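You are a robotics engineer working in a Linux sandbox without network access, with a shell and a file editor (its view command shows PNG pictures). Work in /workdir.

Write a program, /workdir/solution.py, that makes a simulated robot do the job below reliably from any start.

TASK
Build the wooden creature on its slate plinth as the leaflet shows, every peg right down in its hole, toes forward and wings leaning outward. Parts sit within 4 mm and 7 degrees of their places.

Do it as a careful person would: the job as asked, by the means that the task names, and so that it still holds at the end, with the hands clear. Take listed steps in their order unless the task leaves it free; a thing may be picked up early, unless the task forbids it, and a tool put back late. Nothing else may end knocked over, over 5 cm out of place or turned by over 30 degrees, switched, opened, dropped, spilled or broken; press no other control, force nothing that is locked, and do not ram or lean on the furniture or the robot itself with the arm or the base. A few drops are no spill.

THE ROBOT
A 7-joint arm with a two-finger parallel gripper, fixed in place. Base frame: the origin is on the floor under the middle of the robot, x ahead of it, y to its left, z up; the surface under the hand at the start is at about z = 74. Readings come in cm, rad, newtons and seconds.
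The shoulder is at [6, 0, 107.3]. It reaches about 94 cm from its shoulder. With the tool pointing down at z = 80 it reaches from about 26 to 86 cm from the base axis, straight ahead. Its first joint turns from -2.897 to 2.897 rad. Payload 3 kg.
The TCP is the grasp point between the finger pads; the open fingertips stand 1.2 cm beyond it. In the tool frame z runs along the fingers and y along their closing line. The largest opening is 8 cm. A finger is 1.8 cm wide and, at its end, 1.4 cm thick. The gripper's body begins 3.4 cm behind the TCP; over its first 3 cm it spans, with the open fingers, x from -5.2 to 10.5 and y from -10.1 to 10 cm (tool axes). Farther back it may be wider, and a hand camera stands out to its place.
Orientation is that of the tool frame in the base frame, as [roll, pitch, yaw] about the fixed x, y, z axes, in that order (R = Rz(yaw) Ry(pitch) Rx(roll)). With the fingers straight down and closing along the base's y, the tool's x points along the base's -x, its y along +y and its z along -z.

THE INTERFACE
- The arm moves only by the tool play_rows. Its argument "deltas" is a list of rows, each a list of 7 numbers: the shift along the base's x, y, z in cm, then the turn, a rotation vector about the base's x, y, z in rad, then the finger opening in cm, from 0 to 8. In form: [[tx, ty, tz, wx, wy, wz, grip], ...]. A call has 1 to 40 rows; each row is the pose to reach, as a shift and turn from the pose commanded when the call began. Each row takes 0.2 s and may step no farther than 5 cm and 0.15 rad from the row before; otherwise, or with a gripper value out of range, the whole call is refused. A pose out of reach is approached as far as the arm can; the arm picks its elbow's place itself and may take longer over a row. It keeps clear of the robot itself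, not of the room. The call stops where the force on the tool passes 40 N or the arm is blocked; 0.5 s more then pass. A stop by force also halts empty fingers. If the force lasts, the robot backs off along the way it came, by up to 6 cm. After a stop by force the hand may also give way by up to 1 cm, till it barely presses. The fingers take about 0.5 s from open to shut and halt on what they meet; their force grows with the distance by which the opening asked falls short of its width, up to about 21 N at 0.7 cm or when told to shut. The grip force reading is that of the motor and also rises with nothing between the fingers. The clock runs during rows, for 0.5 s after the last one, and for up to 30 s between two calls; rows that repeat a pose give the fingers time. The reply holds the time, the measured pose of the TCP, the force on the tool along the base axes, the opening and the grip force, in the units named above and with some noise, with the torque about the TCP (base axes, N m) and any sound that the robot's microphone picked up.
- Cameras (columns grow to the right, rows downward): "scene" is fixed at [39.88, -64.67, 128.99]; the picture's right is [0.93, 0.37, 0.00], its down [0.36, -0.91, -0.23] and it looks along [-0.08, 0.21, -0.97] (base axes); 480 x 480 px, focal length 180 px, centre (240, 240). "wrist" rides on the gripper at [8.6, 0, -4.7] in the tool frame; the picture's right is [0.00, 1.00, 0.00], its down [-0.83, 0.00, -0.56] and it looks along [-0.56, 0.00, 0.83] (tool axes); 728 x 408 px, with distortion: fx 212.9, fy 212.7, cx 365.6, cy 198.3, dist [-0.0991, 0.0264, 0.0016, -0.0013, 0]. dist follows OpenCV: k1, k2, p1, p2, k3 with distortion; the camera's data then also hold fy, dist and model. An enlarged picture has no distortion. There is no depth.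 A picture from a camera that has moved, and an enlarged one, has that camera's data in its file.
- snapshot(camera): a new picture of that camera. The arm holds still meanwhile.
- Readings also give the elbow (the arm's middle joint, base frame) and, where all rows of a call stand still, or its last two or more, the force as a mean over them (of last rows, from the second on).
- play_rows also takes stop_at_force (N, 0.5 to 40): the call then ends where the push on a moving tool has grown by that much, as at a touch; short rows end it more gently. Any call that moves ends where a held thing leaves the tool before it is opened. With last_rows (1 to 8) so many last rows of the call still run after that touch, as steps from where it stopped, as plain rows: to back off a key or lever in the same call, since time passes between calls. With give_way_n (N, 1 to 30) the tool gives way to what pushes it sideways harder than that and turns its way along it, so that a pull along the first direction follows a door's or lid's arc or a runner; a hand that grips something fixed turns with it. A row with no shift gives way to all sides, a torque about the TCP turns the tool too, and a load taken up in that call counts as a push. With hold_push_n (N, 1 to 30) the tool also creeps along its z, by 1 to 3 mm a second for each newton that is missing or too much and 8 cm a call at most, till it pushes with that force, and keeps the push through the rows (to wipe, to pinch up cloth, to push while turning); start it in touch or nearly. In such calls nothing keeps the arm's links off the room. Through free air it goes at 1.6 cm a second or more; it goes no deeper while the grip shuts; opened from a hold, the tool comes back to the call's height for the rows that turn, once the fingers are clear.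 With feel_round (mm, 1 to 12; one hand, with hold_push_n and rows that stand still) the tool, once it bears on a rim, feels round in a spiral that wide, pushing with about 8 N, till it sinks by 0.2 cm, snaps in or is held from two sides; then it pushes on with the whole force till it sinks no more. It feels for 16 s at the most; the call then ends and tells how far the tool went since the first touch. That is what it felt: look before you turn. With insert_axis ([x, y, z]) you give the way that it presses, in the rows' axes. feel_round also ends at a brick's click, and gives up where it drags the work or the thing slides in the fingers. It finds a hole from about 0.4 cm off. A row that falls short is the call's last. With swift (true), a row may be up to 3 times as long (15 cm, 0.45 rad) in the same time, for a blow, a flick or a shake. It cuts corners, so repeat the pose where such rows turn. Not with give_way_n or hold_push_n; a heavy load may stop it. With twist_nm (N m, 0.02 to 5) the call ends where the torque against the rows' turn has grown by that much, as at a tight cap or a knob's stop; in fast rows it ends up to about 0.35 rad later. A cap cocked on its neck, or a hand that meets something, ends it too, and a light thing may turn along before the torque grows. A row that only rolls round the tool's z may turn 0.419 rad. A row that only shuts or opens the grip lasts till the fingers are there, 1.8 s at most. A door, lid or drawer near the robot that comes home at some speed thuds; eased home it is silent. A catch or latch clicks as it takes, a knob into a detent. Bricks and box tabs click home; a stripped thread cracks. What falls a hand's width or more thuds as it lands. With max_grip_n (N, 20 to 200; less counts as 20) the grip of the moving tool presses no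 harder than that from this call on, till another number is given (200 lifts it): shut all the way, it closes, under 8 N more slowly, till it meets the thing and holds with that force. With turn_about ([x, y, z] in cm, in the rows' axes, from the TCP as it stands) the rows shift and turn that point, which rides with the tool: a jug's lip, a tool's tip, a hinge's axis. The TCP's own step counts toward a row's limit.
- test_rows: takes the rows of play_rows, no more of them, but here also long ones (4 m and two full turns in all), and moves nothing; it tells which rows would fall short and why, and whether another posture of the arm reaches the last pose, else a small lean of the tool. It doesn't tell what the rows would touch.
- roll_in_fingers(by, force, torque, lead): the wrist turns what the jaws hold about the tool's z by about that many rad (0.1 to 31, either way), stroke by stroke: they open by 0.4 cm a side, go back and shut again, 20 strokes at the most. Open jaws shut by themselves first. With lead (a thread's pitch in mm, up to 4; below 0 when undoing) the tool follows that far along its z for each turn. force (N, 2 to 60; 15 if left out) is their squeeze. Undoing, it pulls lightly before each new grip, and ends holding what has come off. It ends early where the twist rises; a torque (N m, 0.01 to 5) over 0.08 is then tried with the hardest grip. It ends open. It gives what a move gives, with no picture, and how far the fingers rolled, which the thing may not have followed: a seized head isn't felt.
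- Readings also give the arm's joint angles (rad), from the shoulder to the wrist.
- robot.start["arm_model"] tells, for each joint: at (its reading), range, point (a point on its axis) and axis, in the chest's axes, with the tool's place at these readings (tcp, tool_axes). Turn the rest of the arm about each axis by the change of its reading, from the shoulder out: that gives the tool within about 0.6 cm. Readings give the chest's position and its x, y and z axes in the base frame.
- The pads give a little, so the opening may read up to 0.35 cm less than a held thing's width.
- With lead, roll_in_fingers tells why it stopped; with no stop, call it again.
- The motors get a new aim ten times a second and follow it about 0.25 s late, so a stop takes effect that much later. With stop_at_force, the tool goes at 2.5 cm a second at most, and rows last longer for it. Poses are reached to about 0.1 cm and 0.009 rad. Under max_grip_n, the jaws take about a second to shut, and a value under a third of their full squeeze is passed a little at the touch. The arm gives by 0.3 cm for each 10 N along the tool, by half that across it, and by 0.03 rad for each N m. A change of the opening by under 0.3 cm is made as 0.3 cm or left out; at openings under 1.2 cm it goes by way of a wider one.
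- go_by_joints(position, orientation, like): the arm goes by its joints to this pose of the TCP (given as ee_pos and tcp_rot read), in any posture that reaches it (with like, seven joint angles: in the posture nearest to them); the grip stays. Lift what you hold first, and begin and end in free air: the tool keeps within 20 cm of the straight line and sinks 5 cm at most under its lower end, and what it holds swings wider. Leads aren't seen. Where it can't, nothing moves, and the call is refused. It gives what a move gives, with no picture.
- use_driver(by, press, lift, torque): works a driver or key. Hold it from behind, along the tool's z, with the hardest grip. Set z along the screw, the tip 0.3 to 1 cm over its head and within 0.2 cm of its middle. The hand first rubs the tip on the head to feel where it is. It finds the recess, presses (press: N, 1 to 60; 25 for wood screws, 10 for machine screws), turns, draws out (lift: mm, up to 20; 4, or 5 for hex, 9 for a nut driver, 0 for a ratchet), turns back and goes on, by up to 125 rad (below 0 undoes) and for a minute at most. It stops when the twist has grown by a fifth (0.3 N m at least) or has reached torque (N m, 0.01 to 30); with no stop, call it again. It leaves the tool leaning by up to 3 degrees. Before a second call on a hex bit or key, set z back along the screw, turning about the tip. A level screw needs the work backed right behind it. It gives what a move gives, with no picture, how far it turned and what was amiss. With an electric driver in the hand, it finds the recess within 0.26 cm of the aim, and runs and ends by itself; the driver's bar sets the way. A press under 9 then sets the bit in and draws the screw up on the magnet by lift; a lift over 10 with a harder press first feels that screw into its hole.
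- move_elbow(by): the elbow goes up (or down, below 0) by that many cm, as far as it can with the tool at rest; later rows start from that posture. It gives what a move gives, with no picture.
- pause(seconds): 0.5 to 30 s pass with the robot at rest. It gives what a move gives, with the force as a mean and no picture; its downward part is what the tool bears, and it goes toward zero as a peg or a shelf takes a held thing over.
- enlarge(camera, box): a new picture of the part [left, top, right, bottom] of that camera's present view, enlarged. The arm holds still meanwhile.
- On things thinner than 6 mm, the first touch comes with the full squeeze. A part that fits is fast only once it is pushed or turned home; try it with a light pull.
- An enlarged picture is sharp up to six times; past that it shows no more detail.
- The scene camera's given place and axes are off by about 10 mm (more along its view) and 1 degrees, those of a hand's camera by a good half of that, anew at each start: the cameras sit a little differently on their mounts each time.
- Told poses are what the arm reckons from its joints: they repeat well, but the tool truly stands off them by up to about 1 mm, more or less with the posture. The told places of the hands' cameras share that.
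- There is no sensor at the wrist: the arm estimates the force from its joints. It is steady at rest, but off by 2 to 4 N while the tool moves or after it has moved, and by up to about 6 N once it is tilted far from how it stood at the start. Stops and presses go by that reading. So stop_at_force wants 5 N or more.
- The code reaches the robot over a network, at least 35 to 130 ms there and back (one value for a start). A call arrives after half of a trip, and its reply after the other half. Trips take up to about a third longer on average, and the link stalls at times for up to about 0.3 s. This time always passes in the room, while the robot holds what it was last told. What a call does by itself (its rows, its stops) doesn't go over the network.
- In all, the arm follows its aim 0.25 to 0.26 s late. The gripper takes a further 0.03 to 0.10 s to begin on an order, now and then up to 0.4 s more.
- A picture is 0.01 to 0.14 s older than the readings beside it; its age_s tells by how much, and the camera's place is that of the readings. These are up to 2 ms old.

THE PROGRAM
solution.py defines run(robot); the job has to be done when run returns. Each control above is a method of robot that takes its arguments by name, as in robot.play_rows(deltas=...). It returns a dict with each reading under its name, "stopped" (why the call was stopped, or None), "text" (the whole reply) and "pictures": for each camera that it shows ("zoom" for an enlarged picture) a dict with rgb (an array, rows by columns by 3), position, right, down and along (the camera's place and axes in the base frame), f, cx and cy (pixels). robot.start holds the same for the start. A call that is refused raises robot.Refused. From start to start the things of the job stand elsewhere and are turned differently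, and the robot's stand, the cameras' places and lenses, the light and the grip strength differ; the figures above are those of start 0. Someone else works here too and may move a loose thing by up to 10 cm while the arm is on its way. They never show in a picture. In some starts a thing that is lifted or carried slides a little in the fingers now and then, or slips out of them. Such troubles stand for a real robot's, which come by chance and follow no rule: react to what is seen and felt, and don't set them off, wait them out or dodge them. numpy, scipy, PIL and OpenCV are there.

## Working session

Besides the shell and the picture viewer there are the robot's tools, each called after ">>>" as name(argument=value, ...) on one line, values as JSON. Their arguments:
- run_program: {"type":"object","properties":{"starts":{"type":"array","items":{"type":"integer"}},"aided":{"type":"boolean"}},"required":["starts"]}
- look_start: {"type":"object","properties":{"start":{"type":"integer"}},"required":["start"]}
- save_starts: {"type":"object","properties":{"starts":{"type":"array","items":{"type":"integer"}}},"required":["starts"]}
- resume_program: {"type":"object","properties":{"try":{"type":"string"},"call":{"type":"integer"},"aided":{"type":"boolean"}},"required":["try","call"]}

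Start 0 reads:
t: 0.0
ee_pos: [19.18, -50.55, 100.7]
tcp_rot: [-3.141, 0.0, -3.14]
wrist_force: [0.0, 0.0, 0.0]
ft_torque: [0.0, 0.0, 0.0]
opening: 8.0
gripper_force: 0.1
joint angles: [-1.312, 0.002, -0.003, 2.243, 0.0, 0.899, -1.318]
elbow: [8.09, -8.01, 138.9]
chest position: [0.01, 0.0, 107.31]
chest axes: [[1.0, 0.0, 0.0], [0.0, 1.0, 0.0], [0.0, 0.0, 1.0]]
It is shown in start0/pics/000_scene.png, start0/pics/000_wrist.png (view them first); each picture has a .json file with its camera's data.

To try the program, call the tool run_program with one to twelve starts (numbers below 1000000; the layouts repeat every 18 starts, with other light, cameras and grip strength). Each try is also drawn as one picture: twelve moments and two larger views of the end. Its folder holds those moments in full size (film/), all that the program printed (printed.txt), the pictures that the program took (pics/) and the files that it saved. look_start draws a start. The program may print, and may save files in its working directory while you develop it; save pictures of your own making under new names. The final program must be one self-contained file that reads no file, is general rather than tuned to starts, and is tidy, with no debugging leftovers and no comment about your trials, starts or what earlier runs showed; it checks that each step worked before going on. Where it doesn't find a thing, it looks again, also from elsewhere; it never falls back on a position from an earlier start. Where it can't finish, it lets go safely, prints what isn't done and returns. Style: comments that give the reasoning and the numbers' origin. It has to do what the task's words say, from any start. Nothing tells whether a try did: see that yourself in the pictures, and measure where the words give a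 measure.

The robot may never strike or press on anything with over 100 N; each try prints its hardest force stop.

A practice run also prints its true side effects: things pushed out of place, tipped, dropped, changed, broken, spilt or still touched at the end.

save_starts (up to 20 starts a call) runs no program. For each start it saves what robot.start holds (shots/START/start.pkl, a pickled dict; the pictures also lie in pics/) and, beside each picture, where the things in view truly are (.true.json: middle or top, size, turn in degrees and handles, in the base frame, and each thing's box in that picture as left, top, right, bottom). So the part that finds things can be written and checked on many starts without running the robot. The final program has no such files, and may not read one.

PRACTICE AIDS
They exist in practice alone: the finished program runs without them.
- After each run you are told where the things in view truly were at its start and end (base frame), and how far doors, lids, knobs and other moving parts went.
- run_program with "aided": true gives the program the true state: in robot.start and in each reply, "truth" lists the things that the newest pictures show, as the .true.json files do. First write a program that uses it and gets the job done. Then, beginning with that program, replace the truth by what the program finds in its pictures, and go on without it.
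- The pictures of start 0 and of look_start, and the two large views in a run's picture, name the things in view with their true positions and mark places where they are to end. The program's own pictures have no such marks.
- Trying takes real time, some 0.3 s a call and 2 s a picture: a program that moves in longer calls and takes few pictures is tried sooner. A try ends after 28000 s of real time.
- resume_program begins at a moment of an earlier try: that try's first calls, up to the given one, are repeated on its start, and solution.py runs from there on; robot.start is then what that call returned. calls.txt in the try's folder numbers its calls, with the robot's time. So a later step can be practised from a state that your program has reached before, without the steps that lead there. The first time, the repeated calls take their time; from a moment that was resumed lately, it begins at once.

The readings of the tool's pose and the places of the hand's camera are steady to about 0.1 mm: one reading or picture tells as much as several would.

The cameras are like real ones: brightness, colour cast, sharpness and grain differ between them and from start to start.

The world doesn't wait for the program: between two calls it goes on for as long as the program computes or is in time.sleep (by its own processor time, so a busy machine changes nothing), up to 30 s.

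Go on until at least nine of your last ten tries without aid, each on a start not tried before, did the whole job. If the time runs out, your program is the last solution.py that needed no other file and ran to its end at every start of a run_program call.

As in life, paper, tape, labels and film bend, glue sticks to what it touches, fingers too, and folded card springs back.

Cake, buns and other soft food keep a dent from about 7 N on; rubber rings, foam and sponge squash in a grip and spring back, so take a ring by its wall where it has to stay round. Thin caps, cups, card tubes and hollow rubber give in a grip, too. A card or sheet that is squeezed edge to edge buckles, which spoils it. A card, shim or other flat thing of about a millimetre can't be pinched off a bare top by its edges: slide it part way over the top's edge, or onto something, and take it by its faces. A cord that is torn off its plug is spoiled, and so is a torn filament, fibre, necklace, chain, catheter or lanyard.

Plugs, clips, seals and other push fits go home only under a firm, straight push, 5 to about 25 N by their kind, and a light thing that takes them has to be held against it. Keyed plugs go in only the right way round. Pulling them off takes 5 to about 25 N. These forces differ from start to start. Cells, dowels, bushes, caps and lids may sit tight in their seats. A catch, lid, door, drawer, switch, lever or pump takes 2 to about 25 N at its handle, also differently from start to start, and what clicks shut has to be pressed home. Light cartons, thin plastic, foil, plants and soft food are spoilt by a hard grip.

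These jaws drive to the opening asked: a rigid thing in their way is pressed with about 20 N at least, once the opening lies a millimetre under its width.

```bash
cd /workdir; ls -laR . | head -50; cat start0/pics/*.json; nproc; python3 -c "import cv2, scipy, numpy; print(cv2.__version__, scipy.__version__, numpy.__version__)"
```

```text
.:
total 16
drwxr-xr-x  4 agent agent 4096 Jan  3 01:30 .
drwxr-xr-x 22 root  root  4096 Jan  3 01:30 ..
drwxr-xr-x  2 agent agent 4096 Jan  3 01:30 pics
drwxr-xr-x  3 agent agent 4096 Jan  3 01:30 start0

./pics:
total 8
drwxr-xr-x 2 agent agent 4096 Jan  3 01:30 .
drwxr-xr-x 4 agent agent 4096 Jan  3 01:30 ..

./start0:
total 12
drwxr-xr-x 3 agent agent 4096 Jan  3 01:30 .
drwxr-xr-x 4 agent agent 4096 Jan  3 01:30 ..
drwxr-xr-x 2 agent agent 4096 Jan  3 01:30 pics

./start0/pics:
total 740
drwxr-xr-x 2 agent agent   4096 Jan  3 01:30 .
drwxr-xr-x 3 agent agent   4096 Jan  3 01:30 ..
-rw-r--r-- 1 agent agent    195 Jan  1  1970 000_scene.json
-rw-r--r-- 1 agent agent 359559 Jan  1  1970 000_scene.png
-rw-r--r-- 1 agent agent    273 Jan  1  1970 000_wrist.json
-rw-r--r-- 1 agent agent 378421 Jan  1  1970 000_wrist.png
{"position": [39.88, -64.67, 128.99], "right": [0.9307, 0.3658, 0.0], "down": [0.356, -0.9056, -0.2304], "along": [-0.0843, 0.2145, -0.9731], "f": 180.1, "cx": 240.0, "cy": 240.0, "age_s": 0.087}{"position": [10.41, -50.53, 105.37], "right": [-0.0012, 1.0, 0.0005], "down": [0.8278, 0.0007, 0.5611], "along": [0.5611, 0.0012, -0.8278], "f": 212.9, "cx": 365.6, "cy": 198.3, "fy": 212.7, "dist": [-0.0991, 0.0264, 0.0016, -0.0013, 0], "model": "radial", "age_s": 0.038}2
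4.12.0 1.16.1 2.3.5
```

View /workdir/start0/pics/000_scene.png

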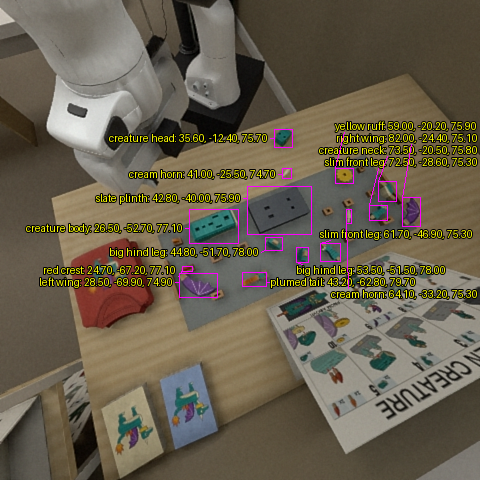

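View /workdir/start0/pics/000_wrist.png

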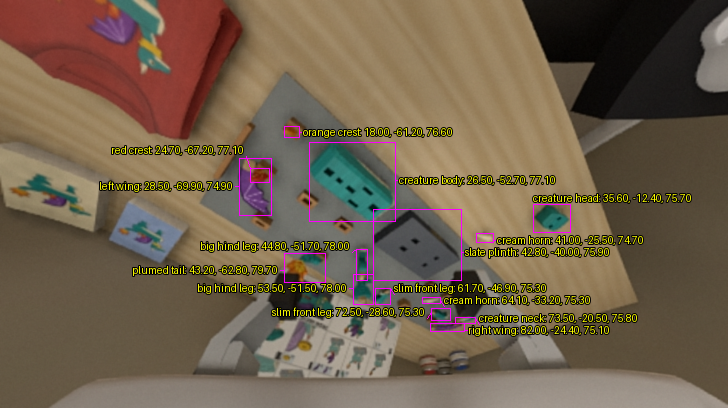

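>>> save_starts(starts=[0,1,2,3,4,5,6,7,8,9,10,11,12,13,14,15,16,17])

```text
shots/0: start.pkl, pics/000_scene.true.json, pics/000_wrist.true.json
shots/1: start.pkl, pics/000_scene.true.json, pics/000_wrist.true.json
shots/2: start.pkl, pics/000_scene.true.json, pics/000_wrist.true.json
shots/3: start.pkl, pics/000_scene.true.json, pics/000_wrist.true.json
shots/4: start.pkl, pics/000_scene.true.json, pics/000_wrist.true.json
shots/5: start.pkl, pics/000_scene.true.json, pics/000_wrist.true.json
shots/6: start.pkl, pics/000_scene.true.json, pics/000_wrist.true.json
shots/7: start.pkl, pics/000_scene.true.json, pics/000_wrist.true.json
shots/8: start.pkl, pics/000_scene.true.json, pics/000_wrist.true.json
shots/9: start.pkl, pics/000_scene.true.json, pics/000_wrist.true.json
shots/10: start.pkl, pics/000_scene.true.json, pics/000_wrist.true.json
shots/11: start.pkl, pics/000_scene.true.json, pics/000_wrist.true.json
shots/12: start.pkl, pics/000_scene.true.json, pics/000_wrist.true.json
shots/13: start.pkl, pics/000_scene.true.json, pics/000_wrist.true.json
shots/14: start.pkl, pics/000_scene.true.json, pics/000_wrist.true.json
shots/15: start.pkl, pics/000_scene.true.json, pics/000_wrist.true.json
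shots/16: start.pkl, pics/000_scene.true.json, pics/000_wrist.true.json
shots/17: start.pkl, pics/000_scene.true.json, pics/000_wrist.true.json
```

>>> look_start(start=1)

```text
t: 0.0
ee_pos: [34.69, 43.91, 107.64]
tcp_rot: [-3.142, 0.0, 3.142]
wrist_force: [0.0, 0.0, 0.0]
ft_torque: [0.0, 0.0, 0.0]
opening: 8.0
gripper_force: 0.0
joint angles: [0.986, -0.072, 0.005, 2.14, 0.0, 1.073, 0.991]
elbow: [9.3, 5.01, 139.4]
chest position: [0.01, 0.0, 107.31]
chest axes: [[1.0, 0.0, 0.0], [0.0, 1.0, 0.0], [0.0, 0.0, 1.0]]
pictures: runs/002_start1/pics/000_scene.png, runs/002_start1/pics/000_wrist.png
```

View /workdir/runs/002_start1/pics/000_scene.png

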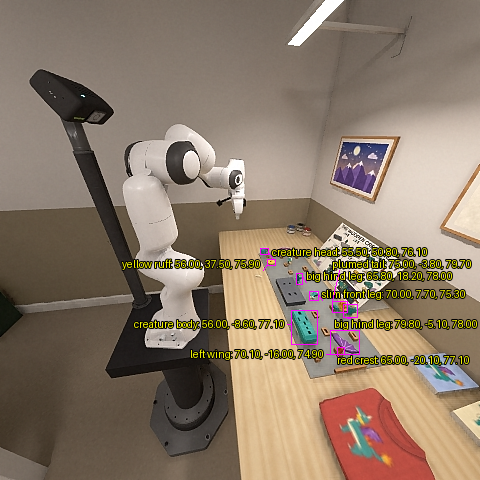

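```bash
cd /workdir; cat shots/0/pics/000_scene.true.json; echo; python3 -c "
import pickle
d=pickle.load(open('shots/0/start.pkl','rb'))
for k,v in d.items():
    if k=='pictures':
        for c,p in v.items(): print(c,{a:(b.shape if hasattr(b,'shape') and b.ndim>1 else b) for a,b in p.items()})
    else: print(k,repr(v))
"
```

```text
{"time_s": 0.0, "things": [{"name": "slim front leg", "centre": [61.7, -46.9, 75.3], "size": [3.0, 1.4, 6.9], "yaw": 62.0, "tilt": 90, "foot_top_z": [74.6, 76.0], "box": [320, 243, 340, 261]}, {"name": "slim front leg", "centre": [72.5, -28.6, 75.3], "size": [3.0, 1.4, 6.9], "yaw": -36.0, "tilt": 90, "foot_top_z": [74.6, 76.0], "box": [369, 205, 387, 220]}, {"name": "big hind leg", "centre": [44.8, -51.7, 78.0], "size": [4.5, 1.4, 6.9], "yaw": -11.0, "tilt": 0, "foot_top_z": [74.6, 81.5], "box": [265, 237, 282, 250]}, {"name": "big hind leg", "centre": [53.5, -51.5, 78.0], "size": [4.5, 1.4, 6.9], "yaw": -81.0, "tilt": 0, "foot_top_z": [74.6, 81.5], "box": [296, 247, 308, 262]}, {"name": "creature body", "centre": [26.5, -52.7, 77.1], "size": [14.1, 5.6, 5.0], "yaw": -135.0, "tilt": 0, "foot_top_z": [74.6, 79.6], "box": [189, 209, 238, 243]}, {"name": "creature neck", "centre": [73.5, -20.5, 75.8], "size": [4.0, 2.5, 7.0], "yaw": 63.0, "tilt": 90, "foot_top_z": [74.6, 77.1], "box": [378, 181, 396, 201]}, {"name": "plumed tail", "centre": [43.2, -62.8, 79.7], "size": [7.4, 1.2, 10.1], "yaw": -135.0, "tilt": 1, "foot_top_z": [74.6, 84.8], "box": [242, 272, 266, 286]}, {"name": "red crest", "centre": [24.7, -67.2, 77.1], "size": [2.2, 0.7, 5.0], "yaw": -135.0, "tilt": 0, "foot_top_z": [74.6, 79.6], "box": [182, 266, 192, 271]}, {"name": "orange crest", "centre": [18.0, -61.2, 76.6], "size": [1.6, 0.7, 4.0], "yaw": -135.0, "tilt": 0, "foot_top_z":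 [74.6, 78.6]}, {"name": "left wing", "centre": [28.5, -69.9, 74.9], "size": [6.8, 2.8, 9.7], "yaw": 63.0, "tilt": 77, "foot_top_z": [72.4, 77.3], "box": [179, 273, 217, 297]}, {"name": "right wing", "centre": [82.0, -24.4, 75.1], "size": [6.8, 2.8, 9.7], "yaw": 143.0, "tilt": 112, "foot_top_z": [71.9, 78.2], "box": [402, 197, 420, 226]}, {"name": "yellow ruff", "centre": [59.0, -20.2, 75.9], "size": [4.9, 4.9, 0.8], "yaw": -135.0, "tilt": 0, "foot_top_z": [75.5, 76.3], "box": [335, 168, 353, 183]}, {"name": "creature head", "centre": [35.6, -12.4, 75.7], "size": [6.8, 3.8, 3.4], "yaw": -110.0, "tilt": 0, "foot_top_z": [74.0, 77.4], "box": [274, 129, 292, 147]}, {"name": "cream horn", "centre": [41.0, -25.5, 74.7], "size": [1.4, 1.4, 4.9], "yaw": -20.0, "tilt": 90, "foot_top_z": [73.7, 75.7], "box": [282, 168, 291, 178]}, {"name": "cream horn", "centre": [64.1, -33.2, 75.3], "size": [1.4, 1.4, 4.9], "yaw": -168.0, "tilt": 90, "foot_top_z": [74.6, 76.0], "box": [346, 209, 351, 223]}, {"name": "slate plinth", "centre": [42.8, -40.0, 75.9], "size": [17.0, 9.6, 2.6], "yaw": -135.0, "tilt": 0, "foot_top_z": [74.6, 77.2], "box": [247, 186, 311, 234]}]}
stopped None
text 't: 0.0\nee_pos: [19.18, -50.55, 100.7]\ntcp_rot: [-3.141, 0.0, -3.14]\nwrist_force: [0.0, 0.0, 0.0]\nft_torque: [0.0, 0.0, 0.0]\nopening: 8.0\ngripper_force: 0.1\njoint angles: [-1.312, 0.002, -0.003, 2.243, 0.0, 0.899, -1.318]\nelbow: [8.09, -8.01, 138.9]\nchest position: [0.01, 0.0, 107.31]\nchest axes: [[1.0, 0.0, 0.0], [0.0, 1.0, 0.0], [0.0, 0.0, 1.0]]'
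t 0.0
ee_pos [19.18, -50.55, 100.7]
tcp_rot [-3.141, 0.0, -3.14]
wrist_force [0.0, 0.0, 0.0]
ft_torque [0.0, 0.0, 0.0]
opening 8.0
gripper_force 0.1
joint angles [-1.312, 0.002, -0.003, 2.243, 0.0, 0.899, -1.318]
elbow [8.09, -8.01, 138.9]
chest position [0.01, 0.0, 107.31]
chest axes [[1.0, 0.0, 0.0], [0.0, 1.0, 0.0], [0.0, 0.0, 1.0]]
scene {'position': array([ 39.88, -64.67, 128.99]), 'right': array([0.9307, 0.3658, 0.    ]), 'down': array([ 0.356 , -0.9056, -0.2304]), 'along': array([-0.0843,  0.2145, -0.9731]), 'f': 180.1, 'cx': 240.0, 'cy': 240.0, 'age_s': 0.087, 'rgb': (480, 480, 3)}
wrist {'position': array([ 10.41, -50.53, 105.37]), 'right': array([-1.2e-03,  1.0e+00,  5.0e-04]), 'down': array([8.278e-01, 7.000e-04, 5.611e-01]), 'along': array([ 0.5611,  0.0012, -0.8278]), 'f': 212.9, 'cx': 365.6, 'cy': 198.3, 'fy': 212.7, 'dist': array([-0.0991,  0.0264,  0.0016, -0.0013,  0.    ]), 'model': 'radial', 'age_s': 0.038, 'rgb': (408, 728, 3)}
arm_model {'at': [-1.31214, 0.00122, -0.00367, 2.24257, -0.00052, 0.89815, -1.31737], 'range': [[-2.86234, 2.86234], [-1.72788, 1.72788], [-2.86234, 2.86234], [0.10472, 3.03687], [-2.86234, 2.86234], [-0.57596, 3.12414], [-3.64774, 2.07694]], 'point': [[6.0, 0.0, 0.0], [6.0, 0.0, 0.0], [6.01, -0.04, 31.6], [8.09, -8.02, 31.59], [16.96, -42.05, 14.11], [16.96, -42.05, 14.11], [19.18, -50.57, 3.41]], 'axis': [[0.0, 0.0, 1.0], [0.9667, 0.2557, 0.0], [0.0003, -0.0011, 1.0], [0.9677, 0.2523, 0.0], [0.1973, -0.7567, -0.6233], [0.9676, 0.2526, -0.0005], [-0.0005, 0.0001, -1.0]], 'slides': [False, False, False, False, False, False, False], 'tcp': [19.18, -50.56, -6.59], 'tool_axes': [[-1.0, -0.002, 0.0005], [-0.002, 1.0, 0.0001], [-0.0005, 0.0001, -1.0]]}
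```

```bash
cd /workdir; mkdir -p dev; cat > dev/sheet.py <<'E'
import pickle, numpy as np, cv2, json
S=[];W=[]
for i in range(18):
    d=pickle.load(open(f'shots/{i}/start.pkl','rb'))
    print(i,d['ee_pos'],d['tcp_rot'],list(d['pictures']),[ (c,np.round(p['position'],0).tolist(),p['f'],p['rgb'].shape) for c,p in d['pictures'].items()], d['chest position'])
    s=d['pictures']['scene']['rgb'].copy(); w=d['pictures']['wrist']['rgb'].copy()
    cv2.putText(s,str(i),(5,30),0,1,(255,255,0),2);cv2.putText(w,str(i),(5,30),0,1,(255,255,0),2)
    S.append(cv2.resize(s,(480,480)));W.append(cv2.resize(w,(728,408)))
for k in range(2):
    cv2.imwrite(f'dev/scene{k}.png',np.vstack([np.hstack(S[k*9+r*3:k*9+r*3+3]) for r in range(3)])[...,::-1])
    cv2.imwrite(f'dev/wrist{k}.png',np.vstack([np.hstack(W[k*9+r*3:k*9+r*3+3]) for r in range(3)])[...,::-1])
E
python3 dev/sheet.py
```

```text
0 [19.18, -50.55, 100.7] [-3.141, 0.0, -3.14] ['scene', 'wrist'] [('scene', [40.0, -65.0, 129.0], 180.1, (480, 480, 3)), ('wrist', [10.0, -51.0, 105.0], 212.9, (408, 728, 3))] [0.01, 0.0, 107.31]
1 [34.69, 43.91, 107.64] [-3.142, 0.0, 3.142] ['scene', 'wrist'] [('scene', [22.0, -49.0, 146.0], 179.3, (480, 480, 3)), ('wrist', [26.0, 44.0, 112.0], 212.9, (408, 728, 3))] [0.01, 0.0, 107.31]
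2 [36.48, -15.36, 109.66] [3.142, 0.0, 3.142] ['scene', 'wrist'] [('scene', [40.0, -64.0, 130.0], 237.7, (480, 480, 3)), ('wrist', [28.0, -15.0, 114.0], 212.9, (408, 728, 3))] [0.0, -0.01, 107.31]
3 [49.17, -9.94, 102.19] [3.141, 0.0, 3.138] ['scene', 'wrist'] [('scene', [6.0, 49.0, 145.0], 181.5, (480, 480, 3)), ('wrist', [40.0, -10.0, 107.0], 212.9, (408, 728, 3))] [0.01, -0.01, 107.29]
4 [40.21, 8.24, 109.94] [3.141, 0.0, -3.141] ['scene', 'wrist'] [('scene', [23.0, -49.0, 145.0], 243.7, (480, 480, 3)), ('wrist', [31.0, 8.0, 115.0], 212.9, (408, 728, 3))] [0.01, -0.01, 107.3]
5 [40.89, -26.23, 100.6] [3.142, 0.0, -3.138] ['scene', 'wrist'] [('scene', [22.0, 49.0, 145.0], 208.2, (480, 480, 3)), ('wrist', [32.0, -26.0, 105.0], 212.9, (408, 728, 3))] [0.0, -0.01, 107.3]
6 [43.28, 6.75, 99.65] [3.142, -0.002, 3.142] ['scene', 'wrist'] [('scene', [6.0, -64.0, 146.0], 242.5, (480, 480, 3)), ('wrist', [35.0, 7.0, 104.0], 212.9, (408, 728, 3))] [-0.01, 0.01, 107.29]
7 [43.67, 32.81, 108.41] [-3.142, 0.0, -3.14] ['scene', 'wrist'] [('scene', [41.0, -49.0, 129.0], 191.1, (480, 480, 3)), ('wrist', [35.0, 33.0, 113.0], 212.9, (408, 728, 3))] [-0.0, -0.0, 107.3]
8 [38.87, 13.47, 106.48] [-3.142, 0.002, -3.14] ['scene', 'wrist'] [('scene', [6.0, 64.0, 130.0], 239.3, (480, 480, 3)), ('wrist', [30.0, 13.0, 111.0], 212.9, (408, 728, 3))] [0.0, 0.01, 107.29]
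9 [39.29, -28.41, 104.85] [3.14, 0.0, 3.14] ['scene', 'wrist'] [('scene', [6.0, 49.0, 147.0], 233.4, (480, 480, 3)), ('wrist', [31.0, -28.0, 110.0], 212.9, (408, 728, 3))] [0.0, 0.01, 107.31]
10 [45.95, -6.92, 108.37] [-3.141, 0.0, -3.142] ['scene', 'wrist'] [('scene', [23.0, -64.0, 130.0], 233.0, (480, 480, 3)), ('wrist', [37.0, -7.0, 113.0], 212.9, (408, 728, 3))] [0.0, -0.01, 107.29]
11 [40.44, 28.36, 101.23] [3.142, -0.002, 3.14] ['scene', 'wrist'] [('scene', [23.0, -49.0, 130.0], 228.6, (480, 480, 3)), ('wrist', [32.0, 28.0, 106.0], 212.9, (408, 728, 3))] [0.03, -0.01, 107.29]
12 [47.42, 7.4, 107.73] [-3.142, 0.002, -3.141] ['scene', 'wrist'] [('scene', [23.0, -49.0, 145.0], 196.0, (480, 480, 3)), ('wrist', [39.0, 7.0, 112.0], 212.9, (408, 728, 3))] [-0.0, -0.01, 107.29]
13 [37.73, -12.73, 108.77] [3.141, 0.002, -3.142] ['scene', 'wrist'] [('scene', [6.0, -64.0, 131.0], 225.8, (480, 480, 3)), ('wrist', [29.0, -13.0, 113.0], 212.9, (408, 728, 3))] [0.01, -0.0, 107.29]
14 [42.36, -9.08, 100.22] [-3.142, 0.0, -3.14] ['scene', 'wrist'] [('scene', [6.0, 49.0, 146.0], 225.5, (480, 480, 3)), ('wrist', [34.0, -9.0, 105.0], 212.9, (408, 728, 3))] [-0.02, 0.01, 107.31]
15 [44.39, 5.62, 105.28] [-3.141, 0.0, -3.141] ['scene', 'wrist'] [('scene', [6.0, -64.0, 145.0], 208.2, (480, 480, 3)), ('wrist', [36.0, 6.0, 110.0], 212.9, (408, 728, 3))] [-0.01, 0.0, 107.29]
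16 [38.29, -29.79, 105.08] [3.14, 0.002, 3.139] ['scene', 'wrist'] [('scene', [6.0, -64.0, 129.0], 175.4, (480, 480, 3)), ('wrist', [30.0, -30.0, 110.0], 212.9, (408, 728, 3))] [-0.0, -0.01, 107.28]
17 [41.99, 24.25, 106.57] [3.141, -0.001, 3.141] ['scene', 'wrist'] [('scene', [23.0, -49.0, 130.0], 201.4, (480, 480, 3)), ('wrist', [33.0, 24.0, 111.0], 212.9, (408, 728, 3))] [0.02, 0.0, 107.3]
```

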